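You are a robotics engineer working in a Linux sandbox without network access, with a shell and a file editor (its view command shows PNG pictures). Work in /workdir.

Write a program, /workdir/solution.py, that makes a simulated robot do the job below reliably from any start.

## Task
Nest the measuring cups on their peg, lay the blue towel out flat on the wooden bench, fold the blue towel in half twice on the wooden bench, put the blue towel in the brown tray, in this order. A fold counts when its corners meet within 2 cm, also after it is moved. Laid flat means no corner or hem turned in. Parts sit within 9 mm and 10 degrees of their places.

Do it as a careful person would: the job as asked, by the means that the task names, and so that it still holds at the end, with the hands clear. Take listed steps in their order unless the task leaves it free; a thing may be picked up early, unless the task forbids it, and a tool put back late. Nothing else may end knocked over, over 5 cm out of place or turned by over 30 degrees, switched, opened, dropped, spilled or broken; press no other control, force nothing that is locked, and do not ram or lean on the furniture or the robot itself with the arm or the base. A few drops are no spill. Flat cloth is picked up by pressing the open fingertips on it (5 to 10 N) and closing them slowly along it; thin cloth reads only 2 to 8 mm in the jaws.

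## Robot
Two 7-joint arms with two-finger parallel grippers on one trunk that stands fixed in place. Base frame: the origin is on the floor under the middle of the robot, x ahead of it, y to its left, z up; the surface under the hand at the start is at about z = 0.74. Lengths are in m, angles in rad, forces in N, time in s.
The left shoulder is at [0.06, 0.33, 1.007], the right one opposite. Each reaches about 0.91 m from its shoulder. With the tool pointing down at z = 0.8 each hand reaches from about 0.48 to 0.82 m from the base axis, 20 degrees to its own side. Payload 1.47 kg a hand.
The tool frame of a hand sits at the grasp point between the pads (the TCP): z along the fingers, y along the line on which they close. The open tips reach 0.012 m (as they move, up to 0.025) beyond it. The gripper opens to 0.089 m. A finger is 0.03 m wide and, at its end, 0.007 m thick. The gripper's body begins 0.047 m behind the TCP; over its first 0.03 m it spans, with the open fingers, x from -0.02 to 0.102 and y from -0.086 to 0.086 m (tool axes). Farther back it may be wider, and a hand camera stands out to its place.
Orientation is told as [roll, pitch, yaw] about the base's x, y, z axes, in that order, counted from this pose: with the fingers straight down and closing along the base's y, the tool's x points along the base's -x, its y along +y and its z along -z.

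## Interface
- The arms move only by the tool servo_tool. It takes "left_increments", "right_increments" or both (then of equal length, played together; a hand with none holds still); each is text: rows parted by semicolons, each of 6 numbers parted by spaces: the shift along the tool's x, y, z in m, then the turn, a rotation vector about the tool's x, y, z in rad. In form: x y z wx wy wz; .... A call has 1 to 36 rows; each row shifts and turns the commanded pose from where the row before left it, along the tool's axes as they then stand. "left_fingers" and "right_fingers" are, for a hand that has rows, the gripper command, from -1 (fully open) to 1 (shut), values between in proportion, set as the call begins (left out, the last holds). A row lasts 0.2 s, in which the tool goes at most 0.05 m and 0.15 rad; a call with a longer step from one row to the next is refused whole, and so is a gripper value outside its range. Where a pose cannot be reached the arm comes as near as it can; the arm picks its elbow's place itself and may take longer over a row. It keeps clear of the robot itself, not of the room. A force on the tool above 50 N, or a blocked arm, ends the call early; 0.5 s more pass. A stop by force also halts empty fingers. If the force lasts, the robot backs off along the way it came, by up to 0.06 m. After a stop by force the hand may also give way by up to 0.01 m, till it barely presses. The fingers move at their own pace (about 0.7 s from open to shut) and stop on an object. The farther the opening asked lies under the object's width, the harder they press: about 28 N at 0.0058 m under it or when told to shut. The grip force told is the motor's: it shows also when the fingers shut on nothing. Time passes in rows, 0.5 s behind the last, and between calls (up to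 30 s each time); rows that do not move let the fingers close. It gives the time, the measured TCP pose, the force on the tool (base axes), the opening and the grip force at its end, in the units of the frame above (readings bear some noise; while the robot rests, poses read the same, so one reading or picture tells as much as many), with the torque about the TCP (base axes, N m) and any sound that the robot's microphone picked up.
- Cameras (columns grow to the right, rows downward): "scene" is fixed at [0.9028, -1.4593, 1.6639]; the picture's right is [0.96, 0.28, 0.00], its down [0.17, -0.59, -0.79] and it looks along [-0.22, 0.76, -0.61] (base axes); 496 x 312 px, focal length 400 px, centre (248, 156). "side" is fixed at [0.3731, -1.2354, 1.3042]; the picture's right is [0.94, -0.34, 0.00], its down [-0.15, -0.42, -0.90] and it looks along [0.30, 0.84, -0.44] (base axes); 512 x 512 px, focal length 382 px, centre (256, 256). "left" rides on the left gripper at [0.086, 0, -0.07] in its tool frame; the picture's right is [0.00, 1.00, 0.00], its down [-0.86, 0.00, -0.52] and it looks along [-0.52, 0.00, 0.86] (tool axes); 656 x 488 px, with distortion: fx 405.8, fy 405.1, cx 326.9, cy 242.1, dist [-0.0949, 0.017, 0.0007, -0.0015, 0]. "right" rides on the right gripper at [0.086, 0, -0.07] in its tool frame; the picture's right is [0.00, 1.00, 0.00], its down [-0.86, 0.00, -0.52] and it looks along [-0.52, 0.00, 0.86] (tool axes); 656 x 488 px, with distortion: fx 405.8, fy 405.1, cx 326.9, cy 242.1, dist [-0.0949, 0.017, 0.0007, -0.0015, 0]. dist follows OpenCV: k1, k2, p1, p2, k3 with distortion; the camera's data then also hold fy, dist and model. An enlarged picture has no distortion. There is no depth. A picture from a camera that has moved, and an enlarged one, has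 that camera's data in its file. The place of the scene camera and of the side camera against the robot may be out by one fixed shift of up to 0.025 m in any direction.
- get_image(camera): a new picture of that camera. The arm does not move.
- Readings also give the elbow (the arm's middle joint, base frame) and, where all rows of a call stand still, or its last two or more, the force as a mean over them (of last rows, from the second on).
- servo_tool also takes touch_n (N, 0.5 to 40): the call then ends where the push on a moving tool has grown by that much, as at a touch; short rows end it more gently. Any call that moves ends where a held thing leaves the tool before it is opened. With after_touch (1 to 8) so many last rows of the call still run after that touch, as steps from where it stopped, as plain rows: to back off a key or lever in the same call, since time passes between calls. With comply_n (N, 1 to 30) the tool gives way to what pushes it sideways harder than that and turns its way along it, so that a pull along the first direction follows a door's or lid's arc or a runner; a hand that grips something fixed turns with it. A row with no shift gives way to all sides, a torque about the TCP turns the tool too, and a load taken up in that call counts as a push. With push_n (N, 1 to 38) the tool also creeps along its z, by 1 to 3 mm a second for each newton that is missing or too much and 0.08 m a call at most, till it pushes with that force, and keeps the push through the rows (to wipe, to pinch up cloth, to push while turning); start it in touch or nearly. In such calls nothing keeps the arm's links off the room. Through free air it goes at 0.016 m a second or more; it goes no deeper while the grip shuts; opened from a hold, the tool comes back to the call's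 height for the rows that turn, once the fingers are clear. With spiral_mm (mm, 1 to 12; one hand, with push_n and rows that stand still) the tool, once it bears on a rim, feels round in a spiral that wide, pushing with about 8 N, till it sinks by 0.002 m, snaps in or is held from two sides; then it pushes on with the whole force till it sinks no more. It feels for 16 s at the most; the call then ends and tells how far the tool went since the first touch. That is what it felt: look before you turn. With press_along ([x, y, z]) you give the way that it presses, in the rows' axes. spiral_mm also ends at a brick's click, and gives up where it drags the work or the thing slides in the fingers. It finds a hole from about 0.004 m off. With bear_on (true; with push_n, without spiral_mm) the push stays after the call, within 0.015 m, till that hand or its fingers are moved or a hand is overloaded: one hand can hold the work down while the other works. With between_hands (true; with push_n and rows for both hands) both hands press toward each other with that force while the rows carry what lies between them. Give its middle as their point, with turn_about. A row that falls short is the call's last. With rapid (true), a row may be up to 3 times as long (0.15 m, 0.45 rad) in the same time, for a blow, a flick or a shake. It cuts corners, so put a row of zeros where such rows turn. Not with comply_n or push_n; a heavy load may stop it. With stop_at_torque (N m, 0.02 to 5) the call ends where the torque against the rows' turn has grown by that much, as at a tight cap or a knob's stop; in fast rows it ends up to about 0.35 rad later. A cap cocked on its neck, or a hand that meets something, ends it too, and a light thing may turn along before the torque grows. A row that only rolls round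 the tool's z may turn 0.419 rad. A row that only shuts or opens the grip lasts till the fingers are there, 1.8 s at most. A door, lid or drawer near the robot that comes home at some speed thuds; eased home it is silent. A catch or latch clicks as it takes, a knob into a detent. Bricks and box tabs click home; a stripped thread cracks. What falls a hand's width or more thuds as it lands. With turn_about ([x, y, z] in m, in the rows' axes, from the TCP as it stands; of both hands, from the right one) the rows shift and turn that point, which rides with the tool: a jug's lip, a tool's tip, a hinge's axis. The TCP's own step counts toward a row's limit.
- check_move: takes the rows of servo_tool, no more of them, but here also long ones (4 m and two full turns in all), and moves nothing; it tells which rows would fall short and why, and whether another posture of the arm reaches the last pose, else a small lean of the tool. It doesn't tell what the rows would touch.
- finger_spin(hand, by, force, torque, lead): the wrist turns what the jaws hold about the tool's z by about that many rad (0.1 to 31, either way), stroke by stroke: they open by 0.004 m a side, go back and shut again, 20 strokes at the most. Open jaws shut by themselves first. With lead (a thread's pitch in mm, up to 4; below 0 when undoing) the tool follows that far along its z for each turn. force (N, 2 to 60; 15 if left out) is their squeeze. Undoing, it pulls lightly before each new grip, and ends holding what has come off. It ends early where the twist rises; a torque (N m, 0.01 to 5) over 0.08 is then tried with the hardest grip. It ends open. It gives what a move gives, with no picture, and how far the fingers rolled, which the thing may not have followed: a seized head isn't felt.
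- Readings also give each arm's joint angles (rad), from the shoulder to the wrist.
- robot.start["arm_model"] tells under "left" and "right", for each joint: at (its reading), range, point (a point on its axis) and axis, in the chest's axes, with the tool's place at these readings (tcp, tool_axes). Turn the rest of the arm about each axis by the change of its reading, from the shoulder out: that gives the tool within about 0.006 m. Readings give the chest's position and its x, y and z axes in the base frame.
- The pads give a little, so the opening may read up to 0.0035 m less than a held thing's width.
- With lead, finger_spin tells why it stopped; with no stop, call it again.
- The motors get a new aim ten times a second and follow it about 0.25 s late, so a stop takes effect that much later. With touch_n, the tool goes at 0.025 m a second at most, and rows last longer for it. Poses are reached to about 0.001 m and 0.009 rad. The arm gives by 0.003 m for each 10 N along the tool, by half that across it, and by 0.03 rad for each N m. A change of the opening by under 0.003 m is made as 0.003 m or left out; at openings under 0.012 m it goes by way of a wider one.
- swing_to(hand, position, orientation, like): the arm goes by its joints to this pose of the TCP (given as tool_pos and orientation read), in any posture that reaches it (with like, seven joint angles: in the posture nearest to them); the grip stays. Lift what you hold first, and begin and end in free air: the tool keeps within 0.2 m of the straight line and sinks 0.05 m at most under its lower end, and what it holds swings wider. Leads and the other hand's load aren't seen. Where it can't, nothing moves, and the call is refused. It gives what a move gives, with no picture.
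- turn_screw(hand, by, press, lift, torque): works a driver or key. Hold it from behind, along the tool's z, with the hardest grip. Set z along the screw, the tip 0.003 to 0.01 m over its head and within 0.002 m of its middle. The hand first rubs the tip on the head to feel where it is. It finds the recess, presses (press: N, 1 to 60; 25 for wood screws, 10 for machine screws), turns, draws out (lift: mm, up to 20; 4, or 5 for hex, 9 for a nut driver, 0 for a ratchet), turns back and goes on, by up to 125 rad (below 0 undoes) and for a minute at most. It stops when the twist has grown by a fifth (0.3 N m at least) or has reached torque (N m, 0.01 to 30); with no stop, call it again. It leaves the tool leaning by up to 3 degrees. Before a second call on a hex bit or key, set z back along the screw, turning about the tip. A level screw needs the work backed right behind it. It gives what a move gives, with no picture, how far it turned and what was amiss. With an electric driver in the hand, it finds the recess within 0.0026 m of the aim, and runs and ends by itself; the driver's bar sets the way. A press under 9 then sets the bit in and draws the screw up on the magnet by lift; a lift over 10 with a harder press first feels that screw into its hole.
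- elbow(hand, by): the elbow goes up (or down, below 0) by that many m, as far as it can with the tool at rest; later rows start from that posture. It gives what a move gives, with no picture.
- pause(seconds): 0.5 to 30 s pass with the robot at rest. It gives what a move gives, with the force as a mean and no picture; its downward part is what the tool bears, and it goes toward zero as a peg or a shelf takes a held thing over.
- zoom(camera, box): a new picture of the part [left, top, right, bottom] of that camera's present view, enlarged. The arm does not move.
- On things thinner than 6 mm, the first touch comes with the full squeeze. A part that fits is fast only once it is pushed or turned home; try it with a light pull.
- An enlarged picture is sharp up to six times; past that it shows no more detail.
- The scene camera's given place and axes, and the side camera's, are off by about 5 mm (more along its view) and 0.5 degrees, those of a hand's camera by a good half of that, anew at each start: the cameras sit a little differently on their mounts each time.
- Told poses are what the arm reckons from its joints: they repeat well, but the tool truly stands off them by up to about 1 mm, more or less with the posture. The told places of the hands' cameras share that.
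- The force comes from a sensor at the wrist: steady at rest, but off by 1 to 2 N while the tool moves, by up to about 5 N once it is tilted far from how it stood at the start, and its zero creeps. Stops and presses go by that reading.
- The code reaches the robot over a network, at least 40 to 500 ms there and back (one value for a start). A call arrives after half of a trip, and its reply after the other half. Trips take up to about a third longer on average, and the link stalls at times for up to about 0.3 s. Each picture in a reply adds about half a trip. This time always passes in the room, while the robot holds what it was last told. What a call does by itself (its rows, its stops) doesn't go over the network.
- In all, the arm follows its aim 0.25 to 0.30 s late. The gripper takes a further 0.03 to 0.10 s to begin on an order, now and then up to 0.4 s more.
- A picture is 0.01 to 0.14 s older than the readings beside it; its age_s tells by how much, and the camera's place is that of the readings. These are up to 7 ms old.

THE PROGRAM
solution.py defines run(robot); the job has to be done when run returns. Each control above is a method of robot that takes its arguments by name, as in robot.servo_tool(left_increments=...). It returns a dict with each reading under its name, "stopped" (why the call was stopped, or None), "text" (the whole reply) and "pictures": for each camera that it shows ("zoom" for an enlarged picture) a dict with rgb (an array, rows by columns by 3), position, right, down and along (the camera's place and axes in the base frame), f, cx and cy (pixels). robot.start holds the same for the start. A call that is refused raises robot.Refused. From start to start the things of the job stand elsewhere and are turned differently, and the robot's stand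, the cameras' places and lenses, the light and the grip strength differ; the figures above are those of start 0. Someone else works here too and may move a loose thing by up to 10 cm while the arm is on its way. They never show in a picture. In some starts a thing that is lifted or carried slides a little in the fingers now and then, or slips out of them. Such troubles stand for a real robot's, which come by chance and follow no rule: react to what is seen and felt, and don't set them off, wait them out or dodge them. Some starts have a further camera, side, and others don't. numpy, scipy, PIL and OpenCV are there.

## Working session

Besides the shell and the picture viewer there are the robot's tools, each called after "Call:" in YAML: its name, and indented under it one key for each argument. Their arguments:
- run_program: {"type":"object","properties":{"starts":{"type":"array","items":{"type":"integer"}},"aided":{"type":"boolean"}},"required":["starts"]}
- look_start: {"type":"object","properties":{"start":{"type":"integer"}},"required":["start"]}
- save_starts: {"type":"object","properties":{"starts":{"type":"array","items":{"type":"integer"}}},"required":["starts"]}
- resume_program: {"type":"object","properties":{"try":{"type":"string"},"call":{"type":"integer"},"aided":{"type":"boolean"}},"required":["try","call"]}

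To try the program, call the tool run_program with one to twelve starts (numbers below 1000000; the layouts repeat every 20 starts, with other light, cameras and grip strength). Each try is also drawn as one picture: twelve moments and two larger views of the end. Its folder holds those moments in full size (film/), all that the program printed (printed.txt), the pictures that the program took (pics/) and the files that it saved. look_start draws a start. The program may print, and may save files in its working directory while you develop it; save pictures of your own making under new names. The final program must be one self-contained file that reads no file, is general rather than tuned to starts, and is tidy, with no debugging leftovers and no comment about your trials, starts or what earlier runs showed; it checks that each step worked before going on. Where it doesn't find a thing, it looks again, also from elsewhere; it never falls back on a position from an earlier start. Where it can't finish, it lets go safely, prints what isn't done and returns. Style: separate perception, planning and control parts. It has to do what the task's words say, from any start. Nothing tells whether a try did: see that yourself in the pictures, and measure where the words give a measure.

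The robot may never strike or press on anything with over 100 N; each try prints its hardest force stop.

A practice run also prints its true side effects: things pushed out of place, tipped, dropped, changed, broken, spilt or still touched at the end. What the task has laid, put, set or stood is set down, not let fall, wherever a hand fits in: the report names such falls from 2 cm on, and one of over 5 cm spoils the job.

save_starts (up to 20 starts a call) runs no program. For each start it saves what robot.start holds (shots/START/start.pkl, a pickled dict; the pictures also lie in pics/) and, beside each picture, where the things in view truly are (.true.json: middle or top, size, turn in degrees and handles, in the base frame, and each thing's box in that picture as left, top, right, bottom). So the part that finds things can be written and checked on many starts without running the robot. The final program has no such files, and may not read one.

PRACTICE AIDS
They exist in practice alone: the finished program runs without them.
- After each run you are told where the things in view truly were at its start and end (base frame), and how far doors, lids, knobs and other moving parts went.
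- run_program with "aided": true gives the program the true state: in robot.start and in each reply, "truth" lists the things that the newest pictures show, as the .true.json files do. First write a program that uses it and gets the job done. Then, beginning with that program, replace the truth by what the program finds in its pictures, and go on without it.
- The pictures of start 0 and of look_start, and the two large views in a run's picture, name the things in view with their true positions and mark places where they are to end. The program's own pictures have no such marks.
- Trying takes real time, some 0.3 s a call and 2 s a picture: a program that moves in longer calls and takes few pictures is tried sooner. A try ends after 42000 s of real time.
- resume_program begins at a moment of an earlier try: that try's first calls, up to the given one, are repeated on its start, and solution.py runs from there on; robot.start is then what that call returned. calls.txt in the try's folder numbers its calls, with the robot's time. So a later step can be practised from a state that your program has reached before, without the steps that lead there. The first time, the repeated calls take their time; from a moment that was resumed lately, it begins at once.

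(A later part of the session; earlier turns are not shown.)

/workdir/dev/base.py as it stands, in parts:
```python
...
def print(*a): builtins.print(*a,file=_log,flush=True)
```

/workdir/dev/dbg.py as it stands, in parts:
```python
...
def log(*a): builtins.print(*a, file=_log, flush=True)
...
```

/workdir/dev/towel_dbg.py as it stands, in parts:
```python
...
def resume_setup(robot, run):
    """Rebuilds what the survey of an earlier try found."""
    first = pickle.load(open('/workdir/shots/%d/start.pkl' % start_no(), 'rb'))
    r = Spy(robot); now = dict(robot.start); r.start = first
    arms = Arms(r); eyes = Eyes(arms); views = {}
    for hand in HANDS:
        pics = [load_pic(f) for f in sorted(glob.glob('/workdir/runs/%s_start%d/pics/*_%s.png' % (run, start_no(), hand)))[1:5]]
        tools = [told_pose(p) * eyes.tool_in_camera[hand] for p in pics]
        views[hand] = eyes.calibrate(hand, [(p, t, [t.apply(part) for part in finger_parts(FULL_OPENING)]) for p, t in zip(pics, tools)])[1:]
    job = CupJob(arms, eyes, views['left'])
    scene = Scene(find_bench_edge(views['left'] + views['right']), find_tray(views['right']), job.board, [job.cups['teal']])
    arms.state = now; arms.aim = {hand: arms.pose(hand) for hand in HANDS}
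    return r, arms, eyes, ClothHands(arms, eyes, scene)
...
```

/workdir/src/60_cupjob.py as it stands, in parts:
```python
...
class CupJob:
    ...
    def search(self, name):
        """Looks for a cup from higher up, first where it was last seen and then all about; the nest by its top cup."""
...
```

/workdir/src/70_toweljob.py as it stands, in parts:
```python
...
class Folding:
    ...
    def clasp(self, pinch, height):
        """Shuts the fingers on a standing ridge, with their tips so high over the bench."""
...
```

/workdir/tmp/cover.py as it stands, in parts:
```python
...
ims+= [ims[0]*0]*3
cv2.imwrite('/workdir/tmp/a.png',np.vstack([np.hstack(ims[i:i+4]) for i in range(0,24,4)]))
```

```bash
cd /workdir; for s in 52 53 54 55 56 57 58 59 60 61 62 63; do echo "== $s"; grep -v "^#" runs/041_start$s/log.txt | awk '/ACTION fold2/{p=1} /^RESULT 2/{if(p)print; p=0} p' | grep -v "LOOK\|SHOT\|ACTION\|QUAD\|PEEK" | cut -c1-170 ; done
```

```text
== 52
  M before y [166, 160, -175, -168] x [-26, -26, -22, -21] z [11, 6, 0, 6] op 0.0465 0.0849
  CLOSED 0.0023
  M tent y [162, 156, -173, -166] x [1, -2, 10, 11] z [10, 6, 0, 6] op 0.0023 0.0849
  CLASP 0.0028
  M both y [150, 153, -168, -146] x [-4, 0, 10, 4] z [8, 9, 0, 6] op 0.0023 0.0028
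ERR fold2 pairs [  95. -298.    0.] [ -59. -171.    0.] max4 313 flat4 313 top 0.787 [[7, -121, 6], [-88, 177, 6], [70, 58, 0], [11, -113, 0]]
RESULT 2 -> 0 t=1343 white short [11] tray 0.00
  M before y [-169, -167, 167, 165] x [-24, -25, -20, -20] z [2, 1, 1, 6] op 0.046 0.0849
  CLOSED 0.0044
  M tent y [-158, -156, 162, 160] x [9, 7, 8, 7] z [2, 1, 1, 6] op 0.0044 0.0849
  CLASP 0.0044
  M both y [-132, -135, 136, 132] x [-2, 0, -3, -3] z [4, 3, 0, 6] op 0.0044 0.0044
ERR fold2 pairs [17. -8.  0.] [7. 0. 5.] max4 19 flat4 19 top 0.768 [[9, -3, 0], [-8, 6, 0], [-3, -2, 5], [4, -2, 10]]
RESULT 2 -> 3 t=2187 white short [12] tray 0.00
== 53
  M before y [-171, -168, 167, 164] x [-28, -27, -25, -27] z [2, 0, 0, 4] op 0.0464 0.0856
  CLOSED 0.004
  M tent y [-161, -157, 162, 160] x [5, 4, 6, 4] z [2, 0, 0, 4] op 0.004 0.0856
  CLASP 0.004
  M both y [-134, -136, 137, 131] x [-6, -4, -3, -6] z [3, 0, 0, 3] op 0.004 0.004
ERR fold2 pairs [13. -5. -2.] [ 9. -1.  9.] max4 16 flat4 14 top 0.759 [[6, -3, 0], [-7, 2, 2], [-4, 1, 3], [5, 0, 12]]
RESULT 2 -> 3 t=689 white short [10] tray 0.00
== 54
  M before y [161, 143, -176, -169] x [-25, -12, -25, -21] z [8, 3, 0, 14] op 0.0464 0.0848
  CLOSED 0.0045
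  M tent y [152, 132, -169, -161] x [3, 13, 13, 15] z [10, 3, 0, 15] op 0.0045 0.0848
  CLASP 0.007
  CLASP 0.0045
  M both y [128, 112, -137, -129] x [-7, 4, -3, 0] z [9, 3, 0, 14] op 0.0045 0.0045
ERR fold2 pairs [-18.  -1.  -5.] [41. 45. -3.] max4 61 flat4 61 top 0.777 [[-15, -2, 11], [3, -1, 16], [-15, -22, 3], [26, 24, 0]]
RESULT 2 -> 0 t=1050 white short [20] tray 0.00
  M before y [-173, -169, 166, 163] x [-27, -27, -25, -26] z [0, 2, 4, 0] op 0.0464 0.0848
  CLOSED 0.0045
  M tent y [-164, -160, 158, 155] x [11, 10, 0, 0] z [0, 2, 4, 0] op 0.0045 0.0848
  CLASP 0.0045
  M both y [-136, -131, 134, 135] x [-4, -4, -7, -6] z [0, 2, 4, 0] op 0.0045 0.0045
ERR fold2 pairs [-4. -6.  2.] [11. 28.  1.] max4 32 flat4 32 top 0.761 [[-3, -10, 2], [1, -4, 0], [-5, -7, 3], [6, 21, 4]]
RESULT 2 -> 3 t=2166 blue short [12] tray 0.00
== 55
  M before y [167, 157, -172, -165] x [-23, -15, -25, -25] z [0, 15, 6, 4] op 0.0465 0.0848
  CLOSED 0.0039
  M tent y [162, 151, -160, -154] x [7, 12, 6, 5] z [0, 15, 6, 4] op 0.0039 0.0848
  CLASP 0.0045
  M both y [136, 125, -132, -131] x [-3, 3, -5, -3] z [0, 15, 7, 5] op 0.0039 0.0045
ERR fold2 pairs [-15.  -8. -17.] [-7.  4.  0.] max4 25 flat4 17 top 0.762 [[-6, -4, 4], [9, 4, 21], [2, -2, 0], [-5, 2, 0]]
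RESULT 2 -> 0 t=1052 blue short [19] tray 0.00
  M before y [166, 158, -175, -167] x [-26, -23, -24, -23] z [0, 11, 7, 4] op 0.0459 0.0848
  CLOSED 0.0045
  M tent y [162, 153, -166, -158] x [1, 3, 8, 7] z [0, 11, 7, 4] op 0.0045 0.0848
  CLASP 0.0045
  M both y [138, 130, -134, -131] x [-9, -7, -8, -4] z [0, 11, 7, 5] op 0.0045 0.0045
ERR fold2 pairs [ -9.  -2. -12.] [-7.  8.  0.] max4 19 flat4 11 top 0.762 [[-4, -3, 4], [5, -1, 16], [4, -3, 0], [-3, 6, 0]]
RESULT 2 -> 3 t=1341 blue short [13] tray 0.00
== 56
  M before y [163, 160, -169, -171] x [-24, -21, -26, -27] z [3, 14, 3, 0] op 0.0464 0.0848
  CLOSED 0.0044
  M tent y [158, 154, -156, -158] x [7, 9, 5, 5] z [3, 14, 4, 0] op 0.0044 0.0848
  CLASP 0.0044
  M both y [133, 127, -133, -137] x [-3, -1, -5, -5] z [3, 14, 3, 0] op 0.0044 0.0044
ERR fold2 pairs [ -5. -11. -12.] [-7.  2.  9.] max4 26 flat4 16 top 0.762 [[-5, -1, 9], [0, 10, 21], [6, -5, 0], [-1, -3, 9]]
RESULT 2 -> 0 t=512 blue short [17] tray 0.00
  M before y [-170, -165, 170, 164] x [-28, -26, -24, -23] z [2, 0, 0, 8] op 0.0464 0.0848
  CLOSED 0.0041
  M tent y [-163, -158, 166, 160] x [5, 6, 7, 6] z [2, 0, 0, 9] op 0.0041 0.0848
  CLASP 0.0068
  CLASP 0.0065
  CLASP 0.006
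  M both y [-122, -121, 149, 117] x [-13, -10, 5, -10] z [2, 0, 0, 9] op 0.0041 0.006
ERR fold2 pairs [  2.  -9. -13.] [ 50. -14.  12.] max4 53 flat4 53 top 0.769 [[12, -10, 0], [10, -1, 13], [-36, 12, 0], [14, -2, 12]]
RESULT 2 -> 0 t=826 white short [30] tray 0.00
  M before y [-172, -167, 167, 162] x [-26, -26, -28, -24] z [3, 0, 0, 11] op 0.0461 0.0848
  CLOSED 0.0048
  M tent y [-162, -158, 163, 157] x [8, 8, 4, 6] z [3, 0, 0, 11] op 0.0048 0.0848
  CLASP 0.0044
  M both y [-134, -133, 136, 128] x [-5, -3, -8, -5] z [3, 0, 0, 11] op 0.0048 0.0044
ERR fold2 pairs [12. -9. -2.] [14.  3. 13.] max4 20 flat4 15 top 0.761 [[6, -7, 0], [-6, 3, 2], [-7, 1, 4], [7, 4, 17]]
RESULT 2 -> 3 t=1348 white short [14] tray 0.00
== 57
  M before y [-170, -166, 169, 168] x [-26, -25, -25, -26] z [0, 2, 5, 0] op 0.0461 0.0848
  CLOSED 0.0043
  M tent y [-166, -161, 162, 162] x [3, 3, 4, 3] z [0, 2, 4, 0] op 0.0043 0.0848
  CLASP 0.0043
  M both y [-136, -132, 133, 134] x [-9, -9, -9, -8] z [0, 2, 4, 0] op 0.0043 0.0043
ERR fold2 pairs [-44. -22.  -5.] [ -8.   2. -15.] max4 51 flat4 51 top 0.762 [[-12, -5, 0], [32, 17, 5], [-6, -7, 16], [-14, -5, 1]]
RESULT 2 -> 3 t=570 blue short [13] tray 0.00
== 58
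  M before y [-170, -165, 169, 165] x [-23, -24, -25, -26] z [0, 2, 1, 0] op 0.0463 0.0855
  CLOSED 0.0028
  M tent y [-170, -166, 164, 161] x [9, 7, 5, 3] z [0, 2, 1, 0] op 0.0028 0.0855
  CLASP 0.0
  CLASP 0.0
  CLASP 0.0
ERR fold2 pairs [ 2. -4. -2.] [-2. -3. -1.] max4 334 flat4 334 top 0.787 [[3, -167, 0], [1, -163, 2], [-1, 167, 1], [-3, 164, 0]]
RESULT 2 -> 0 t=730 blue short [30] tray 0.00
  M before y [-171, -166, 169, 167] x [-26, -25, -25, -28] z [0, 2, 1, 0] op 0.0463 0.0848
  CLOSED 0.0041
  M tent y [-166, -160, 161, 160] x [7, 6, 6, 3] z [0, 2, 1, 0] op 0.0041 0.0848
  CLASP 0.0052
  M both y [-138, -129, 133, 135] x [-4, -5, -6, -7] z [0, 2, 2, 0] op 0.0041 0.0052
ERR fold2 pairs [-10.  -2.   1.] [-4.  2. -4.] max4 12 flat4 12 top 0.756 [[-3, -1, 1], [7, 1, 0], [-1, -1, 5], [-5, 1, 1]]
RESULT 2 -> 3 t=923 blue short [9] tray 0.00
== 59
  M before y [-171, -165, 168, 166] x [-23, -22, -21, -22] z [0, 2, 2, 0] op 0.0456 0.0856
  CLOSED 0.0048
  M tent y [-166, -160, 161, 160] x [8, 8, 12, 10] z [0, 2, 2, 0] op 0.0048 0.0856
  CLASP 0.0048
  M both y [-136, -131, 133, 134] x [-5, -5, -3, -3] z [0, 2, 3, 0] op 0.0048 0.0048
ERR fold2 pairs [-2. -8.  1.] [-3.  4. -4.] max4 12 flat4 10 top 0.753 [[0, -2, 1], [2, 6, 0], [1, -4, 6], [-2, 0, 2]]
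RESULT 2 -> 3 t=553 blue short [11] tray 0.00
  M before y [170, 159, -169, -167] x [-25, -21, -21, -23] z [3, 12, 6, 5] op 0.0456 0.0848
  CLOSED 0.0028
  M tent y [166, 154, -164, -163] x [8, 9, 9, 7] z [3, 12, 7, 6] op 0.0028 0.0848
  CLASP 0.0036
  M both y [137, 125, -164, -164] x [-6, -3, 10, 7] z [2, 12, 7, 6] op 0.0028 0.0036
ERR fold2 pairs [-15.  -9. -12.] [-9.  4.  0.] max4 56 flat4 53 top 0.761 [[11, -15, 5], [26, -6, 17], [-15, 9, 0], [-24, 13, 0]]
RESULT 2 -> 0 t=1096 blue short [30] tray 0.00
  M before y [-170, -165, 168, 165] x [-22, -24, -21, -22] z [0, 1, 5, 0] op 0.0464 0.0856
  CLOSED 0.006
  M tent y [-162, -158, 161, 158] x [10, 6, 8, 6] z [0, 1, 5, 0] op 0.006 0.0856
  CLASP 0.0048
  M both y [-135, -132, 135, 136] x [-3, -5, -3, -3] z [0, 1, 5, 0] op 0.006 0.0048
ERR fold2 pairs [-1. -5.  2.] [ 0.  2. -6.] max4 14 flat4 11 top 0.755 [[0, 1, 2], [1, 6, 0], [0, -5, 9], [0, -3, 3]]
RESULT 2 -> 3 t=1487 blue short [8] tray 0.00
== 60
  M before y [-171, -166, 168, 166] x [-29, -29, -27, -28] z [0, 2, 1, 0] op 0.0465 0.0848
  CLOSED 0.0043
  M tent y [-163, -159, 161, 159] x [2, 1, 5, 3] z [0, 2, 1, 0] op 0.0043 0.0848
  CLASP 0.0053
  M both y [-134, -128, 135, 136] x [-10, -12, -8, -8] z [0, 2, 2, 0] op 0.0043 0.0053
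ERR fold2 pairs [-6. -5.  2.] [-5.  5.  0.] max4 10 flat4 9 top 0.756 [[-1, -2, 2], [5, 4, 0], [1, -4, 3], [-4, 2, 3]]
RESULT 2 -> 3 t=474 blue short [11] tray 0.00
== 61
  M before y [169, 164, -172, -168] x [-24, -26, -28, -28] z [1, 1, 3, 1] op 0.0455 0.0847
  CLOSED 0.0044
  M tent y [164, 159, -165, -161] x [4, 1, 4, 3] z [0, 1, 3, 1] op 0.0041 0.0847
  CLASP 0.0044
  M both y [136, 130, -133, -135] x [-8, -10, -10, -7] z [1, 1, 2, 1] op 0.0041 0.0044
ERR fold2 pairs [-9.  1. -1.] [-10.   3.   0.] max4 12 flat4 10 top 0.761 [[-4, 0, 4], [5, -1, 5], [5, -1, 0], [-5, 2, 0]]
RESULT 2 -> 3 t=568 blue short [14] tray 0.00
== 62
  M before y [-174, -169, 168, 163] x [-21, -19, -21, -22] z [0, 6, 1, 0] op 0.0468 0.0848
  CLOSED 0.0028
  M tent y [-164, -159, 159, 156] x [16, 17, 9, 6] z [0, 6, 1, 0] op 0.0028 0.0848
  CLASP 0.0044
  M both y [-136, -131, 136, 137] x [4, 6, 0, 0] z [0, 6, 2, 0] op 0.0028 0.0044
ERR fold2 pairs [-6. -4.  2.] [-4.  4. -2.] max4 14 flat4 14 top 0.766 [[-2, 3, 2], [5, 7, 0], [1, -7, 5], [-4, -3, 3]]
RESULT 2 -> 0 t=1160 blue short [8] tray 0.00
== 63
  M before y [-168, -165, 172, 167] x [-22, -23, -23, -24] z [3, 0, 0, 2] op 0.0459 0.0847
  CLOSED 0.0041
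  M tent y [-158, -155, 166, 161] x [9, 8, 10, 9] z [2, 0, 0, 2] op 0.0041 0.0847
  CLASP 0.0041
  M both y [-132, -135, 137, 132] x [1, 1, -2, -3] z [3, 0, 0, 2] op 0.0041 0.0041
ERR fold2 pairs [ 18. -13.  -6.] [11.  0. -1.] max4 23 flat4 22 top 0.763 [[9, -4, 0], [-9, 9, 6], [-6, -3, 6], [5, -3, 5]]
RESULT 2 -> 3 t=806 white short [12] tray 0.00
```

```bash
cd /workdir; grep -v "^#" runs/041_start57/log.txt | grep "PEEK\|SHOT" | cut -c1-200; grep -v "^#" runs/041_start54/log.txt | grep "PEEK\|SHOT" | cut -c1-200; cat > tmp/grid.py <<'EOF'
import sys,cv2,numpy as np
cols=int(sys.argv[1]); w=int(sys.argv[2]); ims=[]
for f in sys.argv[3:]:
    im=cv2.imread(f if f.startswith('/') else '/workdir/runs/'+f)
    if im is None: im=np.zeros((100,100,3),np.uint8)
    im=cv2.resize(im,(w,int(im.shape[0]*w/im.shape[1])),interpolation=cv2.INTER_AREA if im.shape[1]>w else cv2.INTER_CUBIC); cv2.putText(im,f[-26:].replace('_start','s').replace('.png',''),(3,im.shape[0]-5),0,0.45,(0,255,0),1); ims.append(im)
h=max(i.shape[0] for i in ims); ims=[np.pad(i,((0,h-i.shape[0]),(0,0),(0,0))) for i in ims]; ims+=[ims[0]*0]*(-len(ims)%cols)
cv2.imwrite('/workdir/tmp/a.png',np.vstack([np.hstack(ims[i:i+cols]) for i in range(0,len(ims),cols)]))
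EOF
python3 tmp/grid.py 4 440 041_start57/{peek_03,peek_04,map_13,map_14}.png 041_start54/{peek_07,peek_08}.png $(ls runs/041_start54/map_* | tail -3 | head -2| sed 's#runs/##')
```

```text
  PEEK 1 hang [ 0.183 -0.043  0.778] [[5, -168, 36], [2, -160, 38], [-28, 170, 38], [22, 159, 38]]
  PEEK 2 laid [ 0.268 -0.041  0.743] [[1, -170, 0], [2, -166, 2], [-1, 169, 4], [-2, 168, 0]]
  SHOT 1 tent [[0.297, -0.206, 0.741], [0.297, -0.201, 0.743], [0.296, 0.122, 0.745], [0.295, 0.122, 0.741]] 0.834
  SHOT 2 both [[0.285, -0.176, 0.741], [0.285, -0.172, 0.743], [0.283, 0.092, 0.745], [0.284, 0.094, 0.741]] 0.834
  PEEK 3 hang [ 0.192 -0.142  0.792] [[8, -3, 46], [11, 8, 54], [-14, -9, 60], [-5, 6, 46]]
  PEEK 4 laid [ 0.388 -0.16   0.746] [[-13, -6, 0], [31, 19, 4], [-5, -8, 17], [-14, -6, 1]]
  SHOT 3 scooped [[0.369, -0.167, 0.741], [0.414, -0.144, 0.744], [0.373, -0.169, 0.754], [0.368, -0.166, 0.742]] 0.776
  PEEK 5 dragged [ 0.344 -0.325  0.751] [[0, 1, 8], [1, -1, 6], [-3, -3, 18], [0, 3, 9]]
  PEEK 1 hang [0.171 0.037 0.782] [[-1, 172, 38], [1, 152, 53], [7, -166, 35], [-8, -158, 39]]
  PEEK 2 laid [0.272 0.035 0.747] [[-3, 171, 8], [10, 153, 3], [-5, -166, 0], [0, -159, 14]]
  SHOT 1 tent [[0.297, 0.197, 0.751], [0.307, 0.177, 0.744], [0.305, -0.124, 0.741], [0.307, -0.116, 0.756]] 0.835
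  SHOT 2 both [[0.287, 0.173, 0.75], [0.298, 0.157, 0.744], [0.289, -0.092, 0.741], [0.292, -0.084, 0.755]] 0.835
  PEEK 3 hang [ 0.152 -0.051  0.802] [[-18, -1, 62], [-11, 4, 75], [3, 1, 45], [25, -5, 61]]
  PEEK 4 laid [ 0.392 -0.063  0.749] [[-14, -2, 12], [4, 0, 16], [-15, -22, 2], [24, 25, 0]]
  PEEK 5 hang [0.186 0.04  0.78 ] [[-2, -168, 35], [-6, -154, 47], [-10, 168, 36], [17, 154, 39]]
  PEEK 6 laid [0.267 0.04  0.743] [[2, -170, 0], [2, -166, 2], [-2, 169, 4], [-2, 166, 0]]
  SHOT 3 tent [[0.306, -0.12, 0.741], [0.305, -0.116, 0.743], [0.291, 0.202, 0.745], [0.291, 0.199, 0.741]] 0.835
  SHOT 4 both [[0.291, -0.092, 0.741], [0.291, -0.087, 0.743], [0.284, 0.177, 0.745], [0.285, 0.178, 0.741]] 0.835
  PEEK 7 hang [ 0.173 -0.054  0.793] [[7, -6, 46], [8, -2, 59], [-8, -5, 56], [-6, 13, 48]]
  PEEK 8 laid [ 0.385 -0.076  0.743] [[-3, -10, 1], [1, -4, 0], [-5, -7, 2], [5, 21, 4]]
  SHOT 5 scooped [[0.374, -0.09, 0.742], [0.378, -0.084, 0.741], [0.376, -0.081, 0.744], [0.384, -0.059, 0.745]] 0.777
  PEEK 9 dragged [ 0.295 -0.323  0.751] [[-6, 6, 9], [-4, 5, 7], [-9, -9, 15], [19, -1, 9]]
```

View /workdir/tmp/a.png

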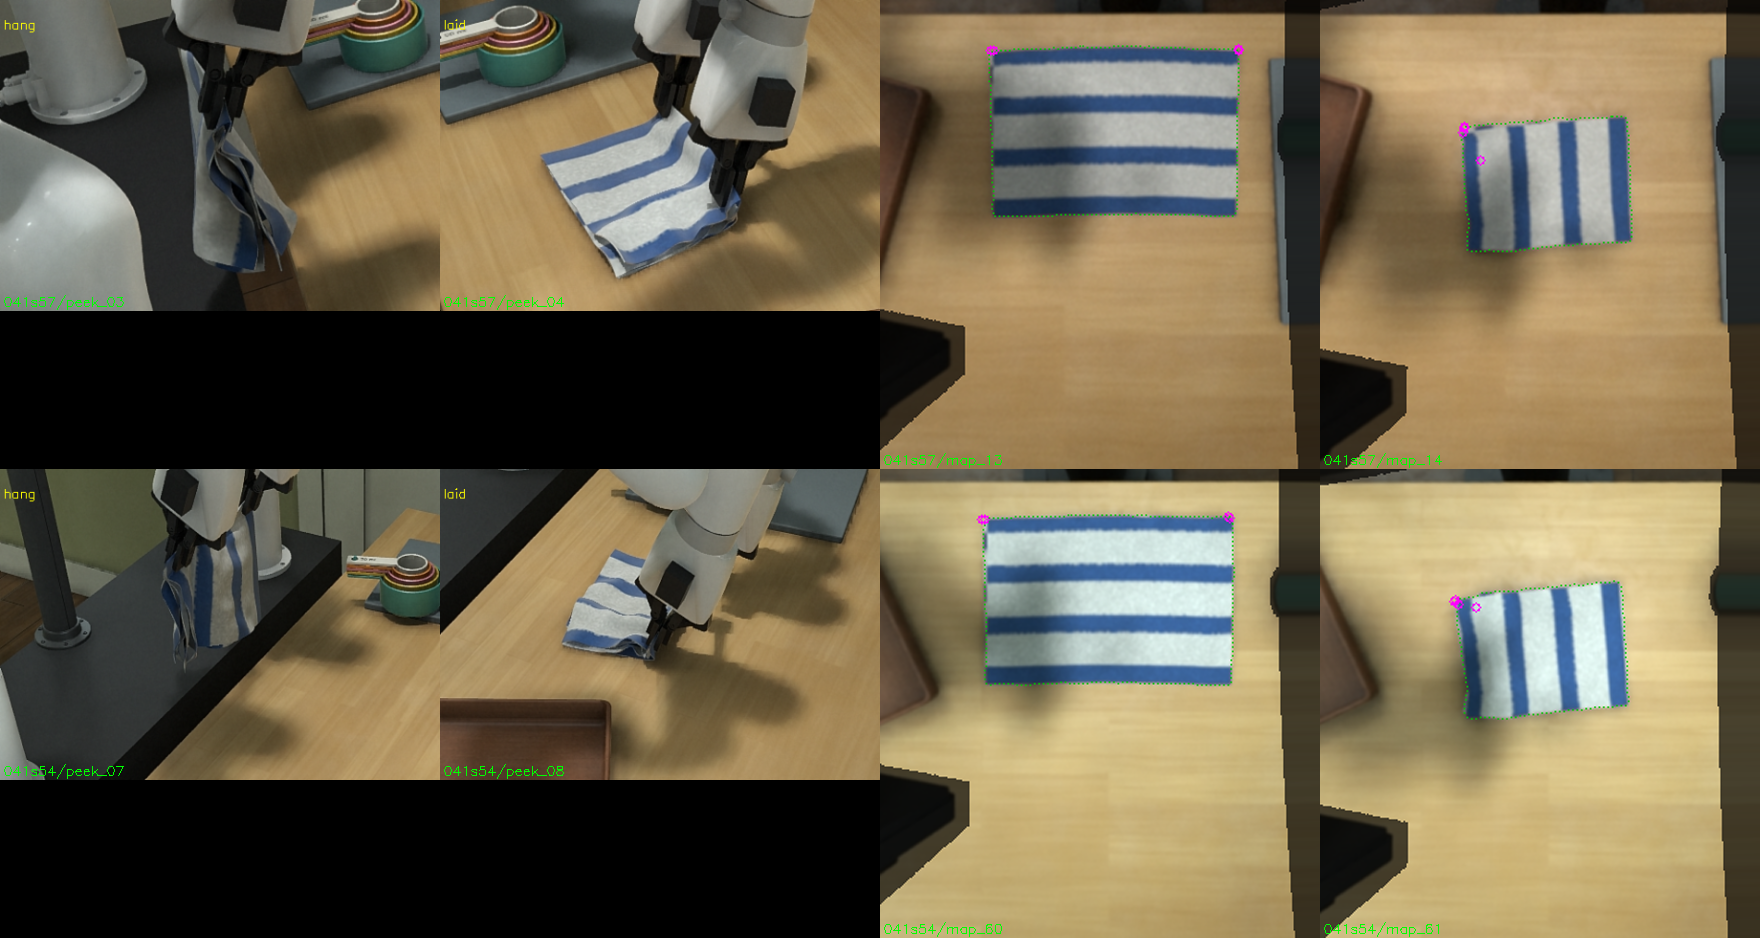

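```bash
cd /workdir; cat > tmp/f2.py <<'EOF'
import sys,glob,re,numpy as np,ast
rows=[]
for d in sorted(sum((glob.glob(f'runs/{r}_start*') for r in sys.argv[1:]),[])):
    cor=None;closed=[];clasp=[];hang=None;n=0;tray='';f1=None
    L=[l for l in open(d+'/log.txt') if not l.startswith('#')]
    for i,l in enumerate(L):
        if l.startswith('LOOK'): n=int(l.split()[1])
        if 'CORNERS' in l: cor=l
        if l.startswith('ACTION fold2'): closed=[];clasp=[];hang=None;before=None
        if 'CLOSED' in l: closed.append(float(l.split()[1])*1000)
        if 'CLASP' in l: clasp.append(float(l.split()[1])*1000)
        if 'M before' in l: before=[ast.literal_eval(x) for x in re.findall(r'\[[^\]]*\]',l)]
        if 'PEEK' in l and 'hang' in l: hang=ast.literal_eval(l[l.index('[['):])
        if l.startswith('ERR fold2') and cor and '[[' in l and before:
            K=np.array(ast.literal_eval(l[l.index('[['):])); C=ast.literal_eval(cor[cor.index('[['):cor.index(']]')+2]); near=ast.literal_eval(re.search(r'near (\[.*?\])',cor).group(1))
            y=before[0]; order=[[k for k in range(4) if (k in near)==a and (y[k]>0)==b] for a,b in((1,0),(0,0),(0,1),(1,1))]
            if any(len(o)!=1 for o in order): continue
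            o=[x[0] for x in order]; t=next((re.search(r'max4 (\d+)',m).group(1) for m in L[i:i+14] if m.startswith('ERR tray')),'-')
            rows.append((tuple(o),int(re.search(r'max4 (\d+)',l).group(1)),'%s:%d'%(d[5:].replace('_start','s'),n),'tray',t,'z0',[C[k][2] for k in o],'cl',np.round(closed,1).tolist(),np.round(clasp,1).tolist(),'hang',hang and (np.array(hang)[o]-[0,0,min(h[2] for h in hang)]).tolist(),'end',K[o].tolist()))
for r in sorted(rows): print(*[str(x).replace(', ',',') for x in r])
EOF
python3 tmp/f2.py 03{3,4,5,6,7,8,9} 041
```

```text
Traceback (most recent call last):
  File "/workdir/tmp/f2.py", line 5, in <module>
    L=[l for l in open(d+'/log.txt') if not l.startswith('#')]
                  ~~~~^^^^^^^^^^^^^^
FileNotFoundError: [Errno 2] No such file or directory: 'runs/036_start0/log.txt'
```

```bash
cd /workdir; ls runs | sed 's/_start.*//' | uniq -c | tail -12; python3 tmp/f2.py 03{3,4,5,8,9} 041
```

```text
      1 029
      4 030
     12 031
     12 032
      1 033
     12 034
     12 035
      2 036
      2 037
     12 038
     12 039
     12 041
(0,1,2,3) 9 039s51:10 tray 7 z0 [0,16,0,0] cl [4.4] [4.8] hang [[21,1,1],[-5,-5,1],[-6,-2,0],[-11,8,11]] end [[3,5,0],[-2,-2,1],[-5,-1,2],[4,-2,4]]
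(0,1,2,3) 14 039s42:8 tray 10 z0 [0,20,0,0] cl [3.9] [4.5] hang [[16,6,6],[1,-7,7],[-1,-3,0],[-15,4,13]] end [[1,4,0],[-4,-1,3],[-5,-2,5],[9,0,8]]
(0,1,2,3) 16 039s41:10 tray 12 z0 [0,18,1,0] cl [4.3] [4.3] hang [[13,-17,14],[-12,2,15],[3,10,0],[-4,7,16]] end [[6,-2,0],[1,-2,2],[-9,4,3],[2,-1,3]]
(0,1,2,3) 16 041s53:16 tray 12 z0 [0,13,4,0] cl [4.0] [4.0] hang [[10,-9,3],[7,16,0],[-5,-5,2],[-13,-1,13]] end [[6,-3,0],[-7,2,2],[-4,1,3],[5,0,12]]
(0,1,2,3) 18 039s48:8 tray 12 z0 [0,8,0,0] cl [4.4] [4.0] hang [[14,-8,3],[13,2,0],[-12,0,3],[-14,5,11]] end [[9,-5,0],[-6,4,1],[-5,1,3],[2,-1,5]]
(0,1,2,3) 19 041s52:57 tray 16 z0 [0,0,0,4] cl [4.4] [4.4] hang [[13,4,2],[16,4,0],[-12,-3,5],[-16,-6,20]] end [[9,-3,0],[-8,6,0],[-3,-2,5],[4,-2,10]]
(0,1,2,3) 20 041s56:32 tray 22 z0 [1,12,3,7] cl [4.8] [4.4] hang [[18,-13,5],[8,3,0],[0,2,1],[-26,8,15]] end [[6,-7,0],[-6,3,2],[-7,1,4],[7,4,17]]
(0,1,2,3) 21 039s40:9 tray 19 z0 [0,10,1,0] cl [4.7] [7.5] hang [[25,5,13],[-4,-8,18],[-5,-3,0],[-17,4,23]] end [[6,-1,0],[7,-3,2],[-15,2,0],[3,2,4]]
(0,1,2,3) 23 039s47:7 tray 18 z0 [0,19,3,0] cl [4.0] [4.3] hang [[17,-9,1],[4,-3,0],[-7,0,0],[-14,12,5]] end [[8,-6,0],[-4,0,0],[-1,-6,8],[-2,11,11]]
(0,1,2,3) 23 041s63:15 tray 18 z0 [1,8,0,0] cl [4.1] [4.1] hang [[8,-3,7],[8,13,0],[-8,-7,2],[-9,-4,17]] end [[9,-4,0],[-9,9,6],[-6,-3,6],[5,-3,5]]
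(0,1,2,3) 53 041s56:19 tray - z0 [0,9,1,7] cl [4.1] [6.8,6.5,6.0] hang [[12,-8,36],[-3,-4,37],[11,3,0],[-20,11,47]] end [[12,-10,0],[10,-1,13],[-36,12,0],[14,-2,12]]
(1,0,3,2) 10 039s44:9 tray 7 z0 [1,0,10,0] cl [4.0] [4.4] hang [[12,1,8],[8,-2,0],[-1,9,3],[-20,-8,11]] end [[4,5,0],[0,-4,1],[-3,2,2],[-1,-3,6]]
(1,0,3,2) 10 041s60:10 tray 5 z0 [0,0,4,0] cl [4.3] [5.3] hang [[16,-1,6],[6,-4,0],[0,6,0],[-23,-1,14]] end [[5,4,0],[-1,-2,2],[-4,2,3],[1,-4,3]]
(1,0,3,2) 11 039s46:10 tray 7 z0 [0,0,8,0] cl [4.4] [5.6] hang [[9,-4,11],[4,2,0],[0,5,2],[-14,-3,6]] end [[3,5,0],[-1,0,1],[-4,-3,2],[1,-3,5]]
(1,0,3,2) 12 039s50:11 tray 8 z0 [13,0,2,0] cl [4.0] [4.8] hang [[23,-6,11],[-1,-3,0],[-8,3,0],[-14,5,8]] end [[5,4,0],[-3,-1,3],[-4,0,4],[0,-2,9]]
(1,0,3,2) 12 041s58:23 tray 5 z0 [0,0,9,0] cl [4.1] [5.2] hang [[18,-3,9],[4,-9,1],[-3,7,0],[-18,6,10]] end [[7,1,0],[-3,-1,1],[-5,1,1],[-1,-1,5]]
(1,0,3,2) 12 041s59:11 tray 10 z0 [0,3,8,0] cl [4.8] [4.8] hang [[6,2,8],[6,-8,0],[2,10,0],[-14,-4,6]] end [[2,6,0],[0,-2,1],[-2,0,2],[1,-4,6]]
(1,0,3,2) 13 039s43:7 tray 7 z0 [0,1,12,0] cl [4.0] [4.3] hang [[18,6,4],[5,-5,0],[-10,2,1],[-15,-4,8]] end [[4,8,0],[0,-2,2],[-4,-1,3],[0,-4,4]]
(1,0,3,2) 14 041s59:37 tray 11 z0 [0,6,8,0] cl [6.0] [4.8] hang [[8,7,5],[2,0,0],[4,-4,4],[-14,-2,5]] end [[1,6,0],[0,1,2],[0,-3,3],[0,-5,9]]
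(1,0,3,2) 14 041s62:27 tray - z0 [4,5,1,0] cl [2.8] [4.4] hang [[16,9,7],[3,-4,2],[1,-2,0],[-19,-4,9]] end [[5,7,0],[-2,3,2],[-4,-3,3],[1,-7,5]]
(1,0,3,2) 32 041s54:61 tray 30 z0 [0,0,12,0] cl [4.5] [4.5] hang [[8,-2,13],[7,-6,0],[-6,13,2],[-8,-5,10]] end [[1,-4,0],[-3,-10,2],[6,21,4],[-5,-7,3]]
(1,0,3,2) 51 041s57:14 tray 13 z0 [0,2,9,3] cl [4.3] [4.3] hang [[11,8,8],[8,-3,0],[-5,6,0],[-14,-9,14]] end [[32,17,5],[-12,-5,0],[-14,-5,1],[-6,-7,16]]
(1,0,3,2) 334 041s58:17 tray - z0 [0,1,10,0] cl [2.8] [0.0,0.0,0.0] hang None end [[1,-163,2],[3,-167,0],[-3,164,0],[-1,167,1]]
(2,3,0,1) 12 041s61:12 tray 9 z0 [0,0,0,0] cl [4.4] [4.4] hang [[13,-5,5],[11,-6,3],[-14,4,0],[-11,7,9]] end [[5,-1,0],[-5,2,0],[-4,0,4],[5,-1,5]]
(2,3,0,1) 19 041s55:30 tray 17 z0 [3,1,3,9] cl [4.5] [4.5] hang [[12,-8,1],[7,1,4],[-4,-6,0],[-15,12,10]] end [[4,-3,0],[-3,6,0],[-4,-3,4],[5,-1,16]]
(2,3,0,1) 25 041s55:22 tray - z0 [4,0,4,12] cl [3.9] [4.5] hang [[25,1,1],[11,-2,3],[-9,-7,0],[-28,7,17]] end [[2,-2,0],[-5,2,0],[-6,-4,4],[9,4,21]]
(2,3,0,1) 26 041s56:11 tray - z0 [0,7,0,10] cl [4.4] [4.4] hang [[18,3,2],[7,-6,0],[-6,-3,2],[-18,5,15]] end [[6,-5,0],[-1,-3,9],[-5,-1,9],[0,10,21]]
(2,3,0,1) 36 039s45:8 tray 42 z0 [0,0,0,20] cl [3.9] [4.3] hang [[18,-1,0],[19,-9,1],[-9,-8,3],[-27,18,20]] end [[6,-9,0],[-5,-7,0],[-5,-6,7],[5,20,22]]
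(2,3,0,1) 56 041s59:27 tray - z0 [0,0,0,9] cl [2.8] [3.6] hang [[16,8,9],[4,5,0],[-6,-12,34],[-14,0,52]] end [[-15,9,0],[-24,13,0],[11,-15,5],[26,-6,17]]
(3,2,1,0) 61 041s54:29 tray - z0 [11,1,0,0] cl [4.5] [7.0,4.5] hang [[25,-5,16],[3,1,0],[-11,4,30],[-18,-1,17]] end [[26,24,0],[-15,-22,3],[3,-1,16],[-15,-2,11]]
(3,2,1,0) 313 041s52:34 tray - z0 [4,0,0,7] cl [2.3] [2.8] hang [[-29,-107,42],[109,74,0],[-32,144,7],[-47,-111,37]] end [[11,-113,0],[70,58,0],[-88,177,6],[7,-121,6]]
```

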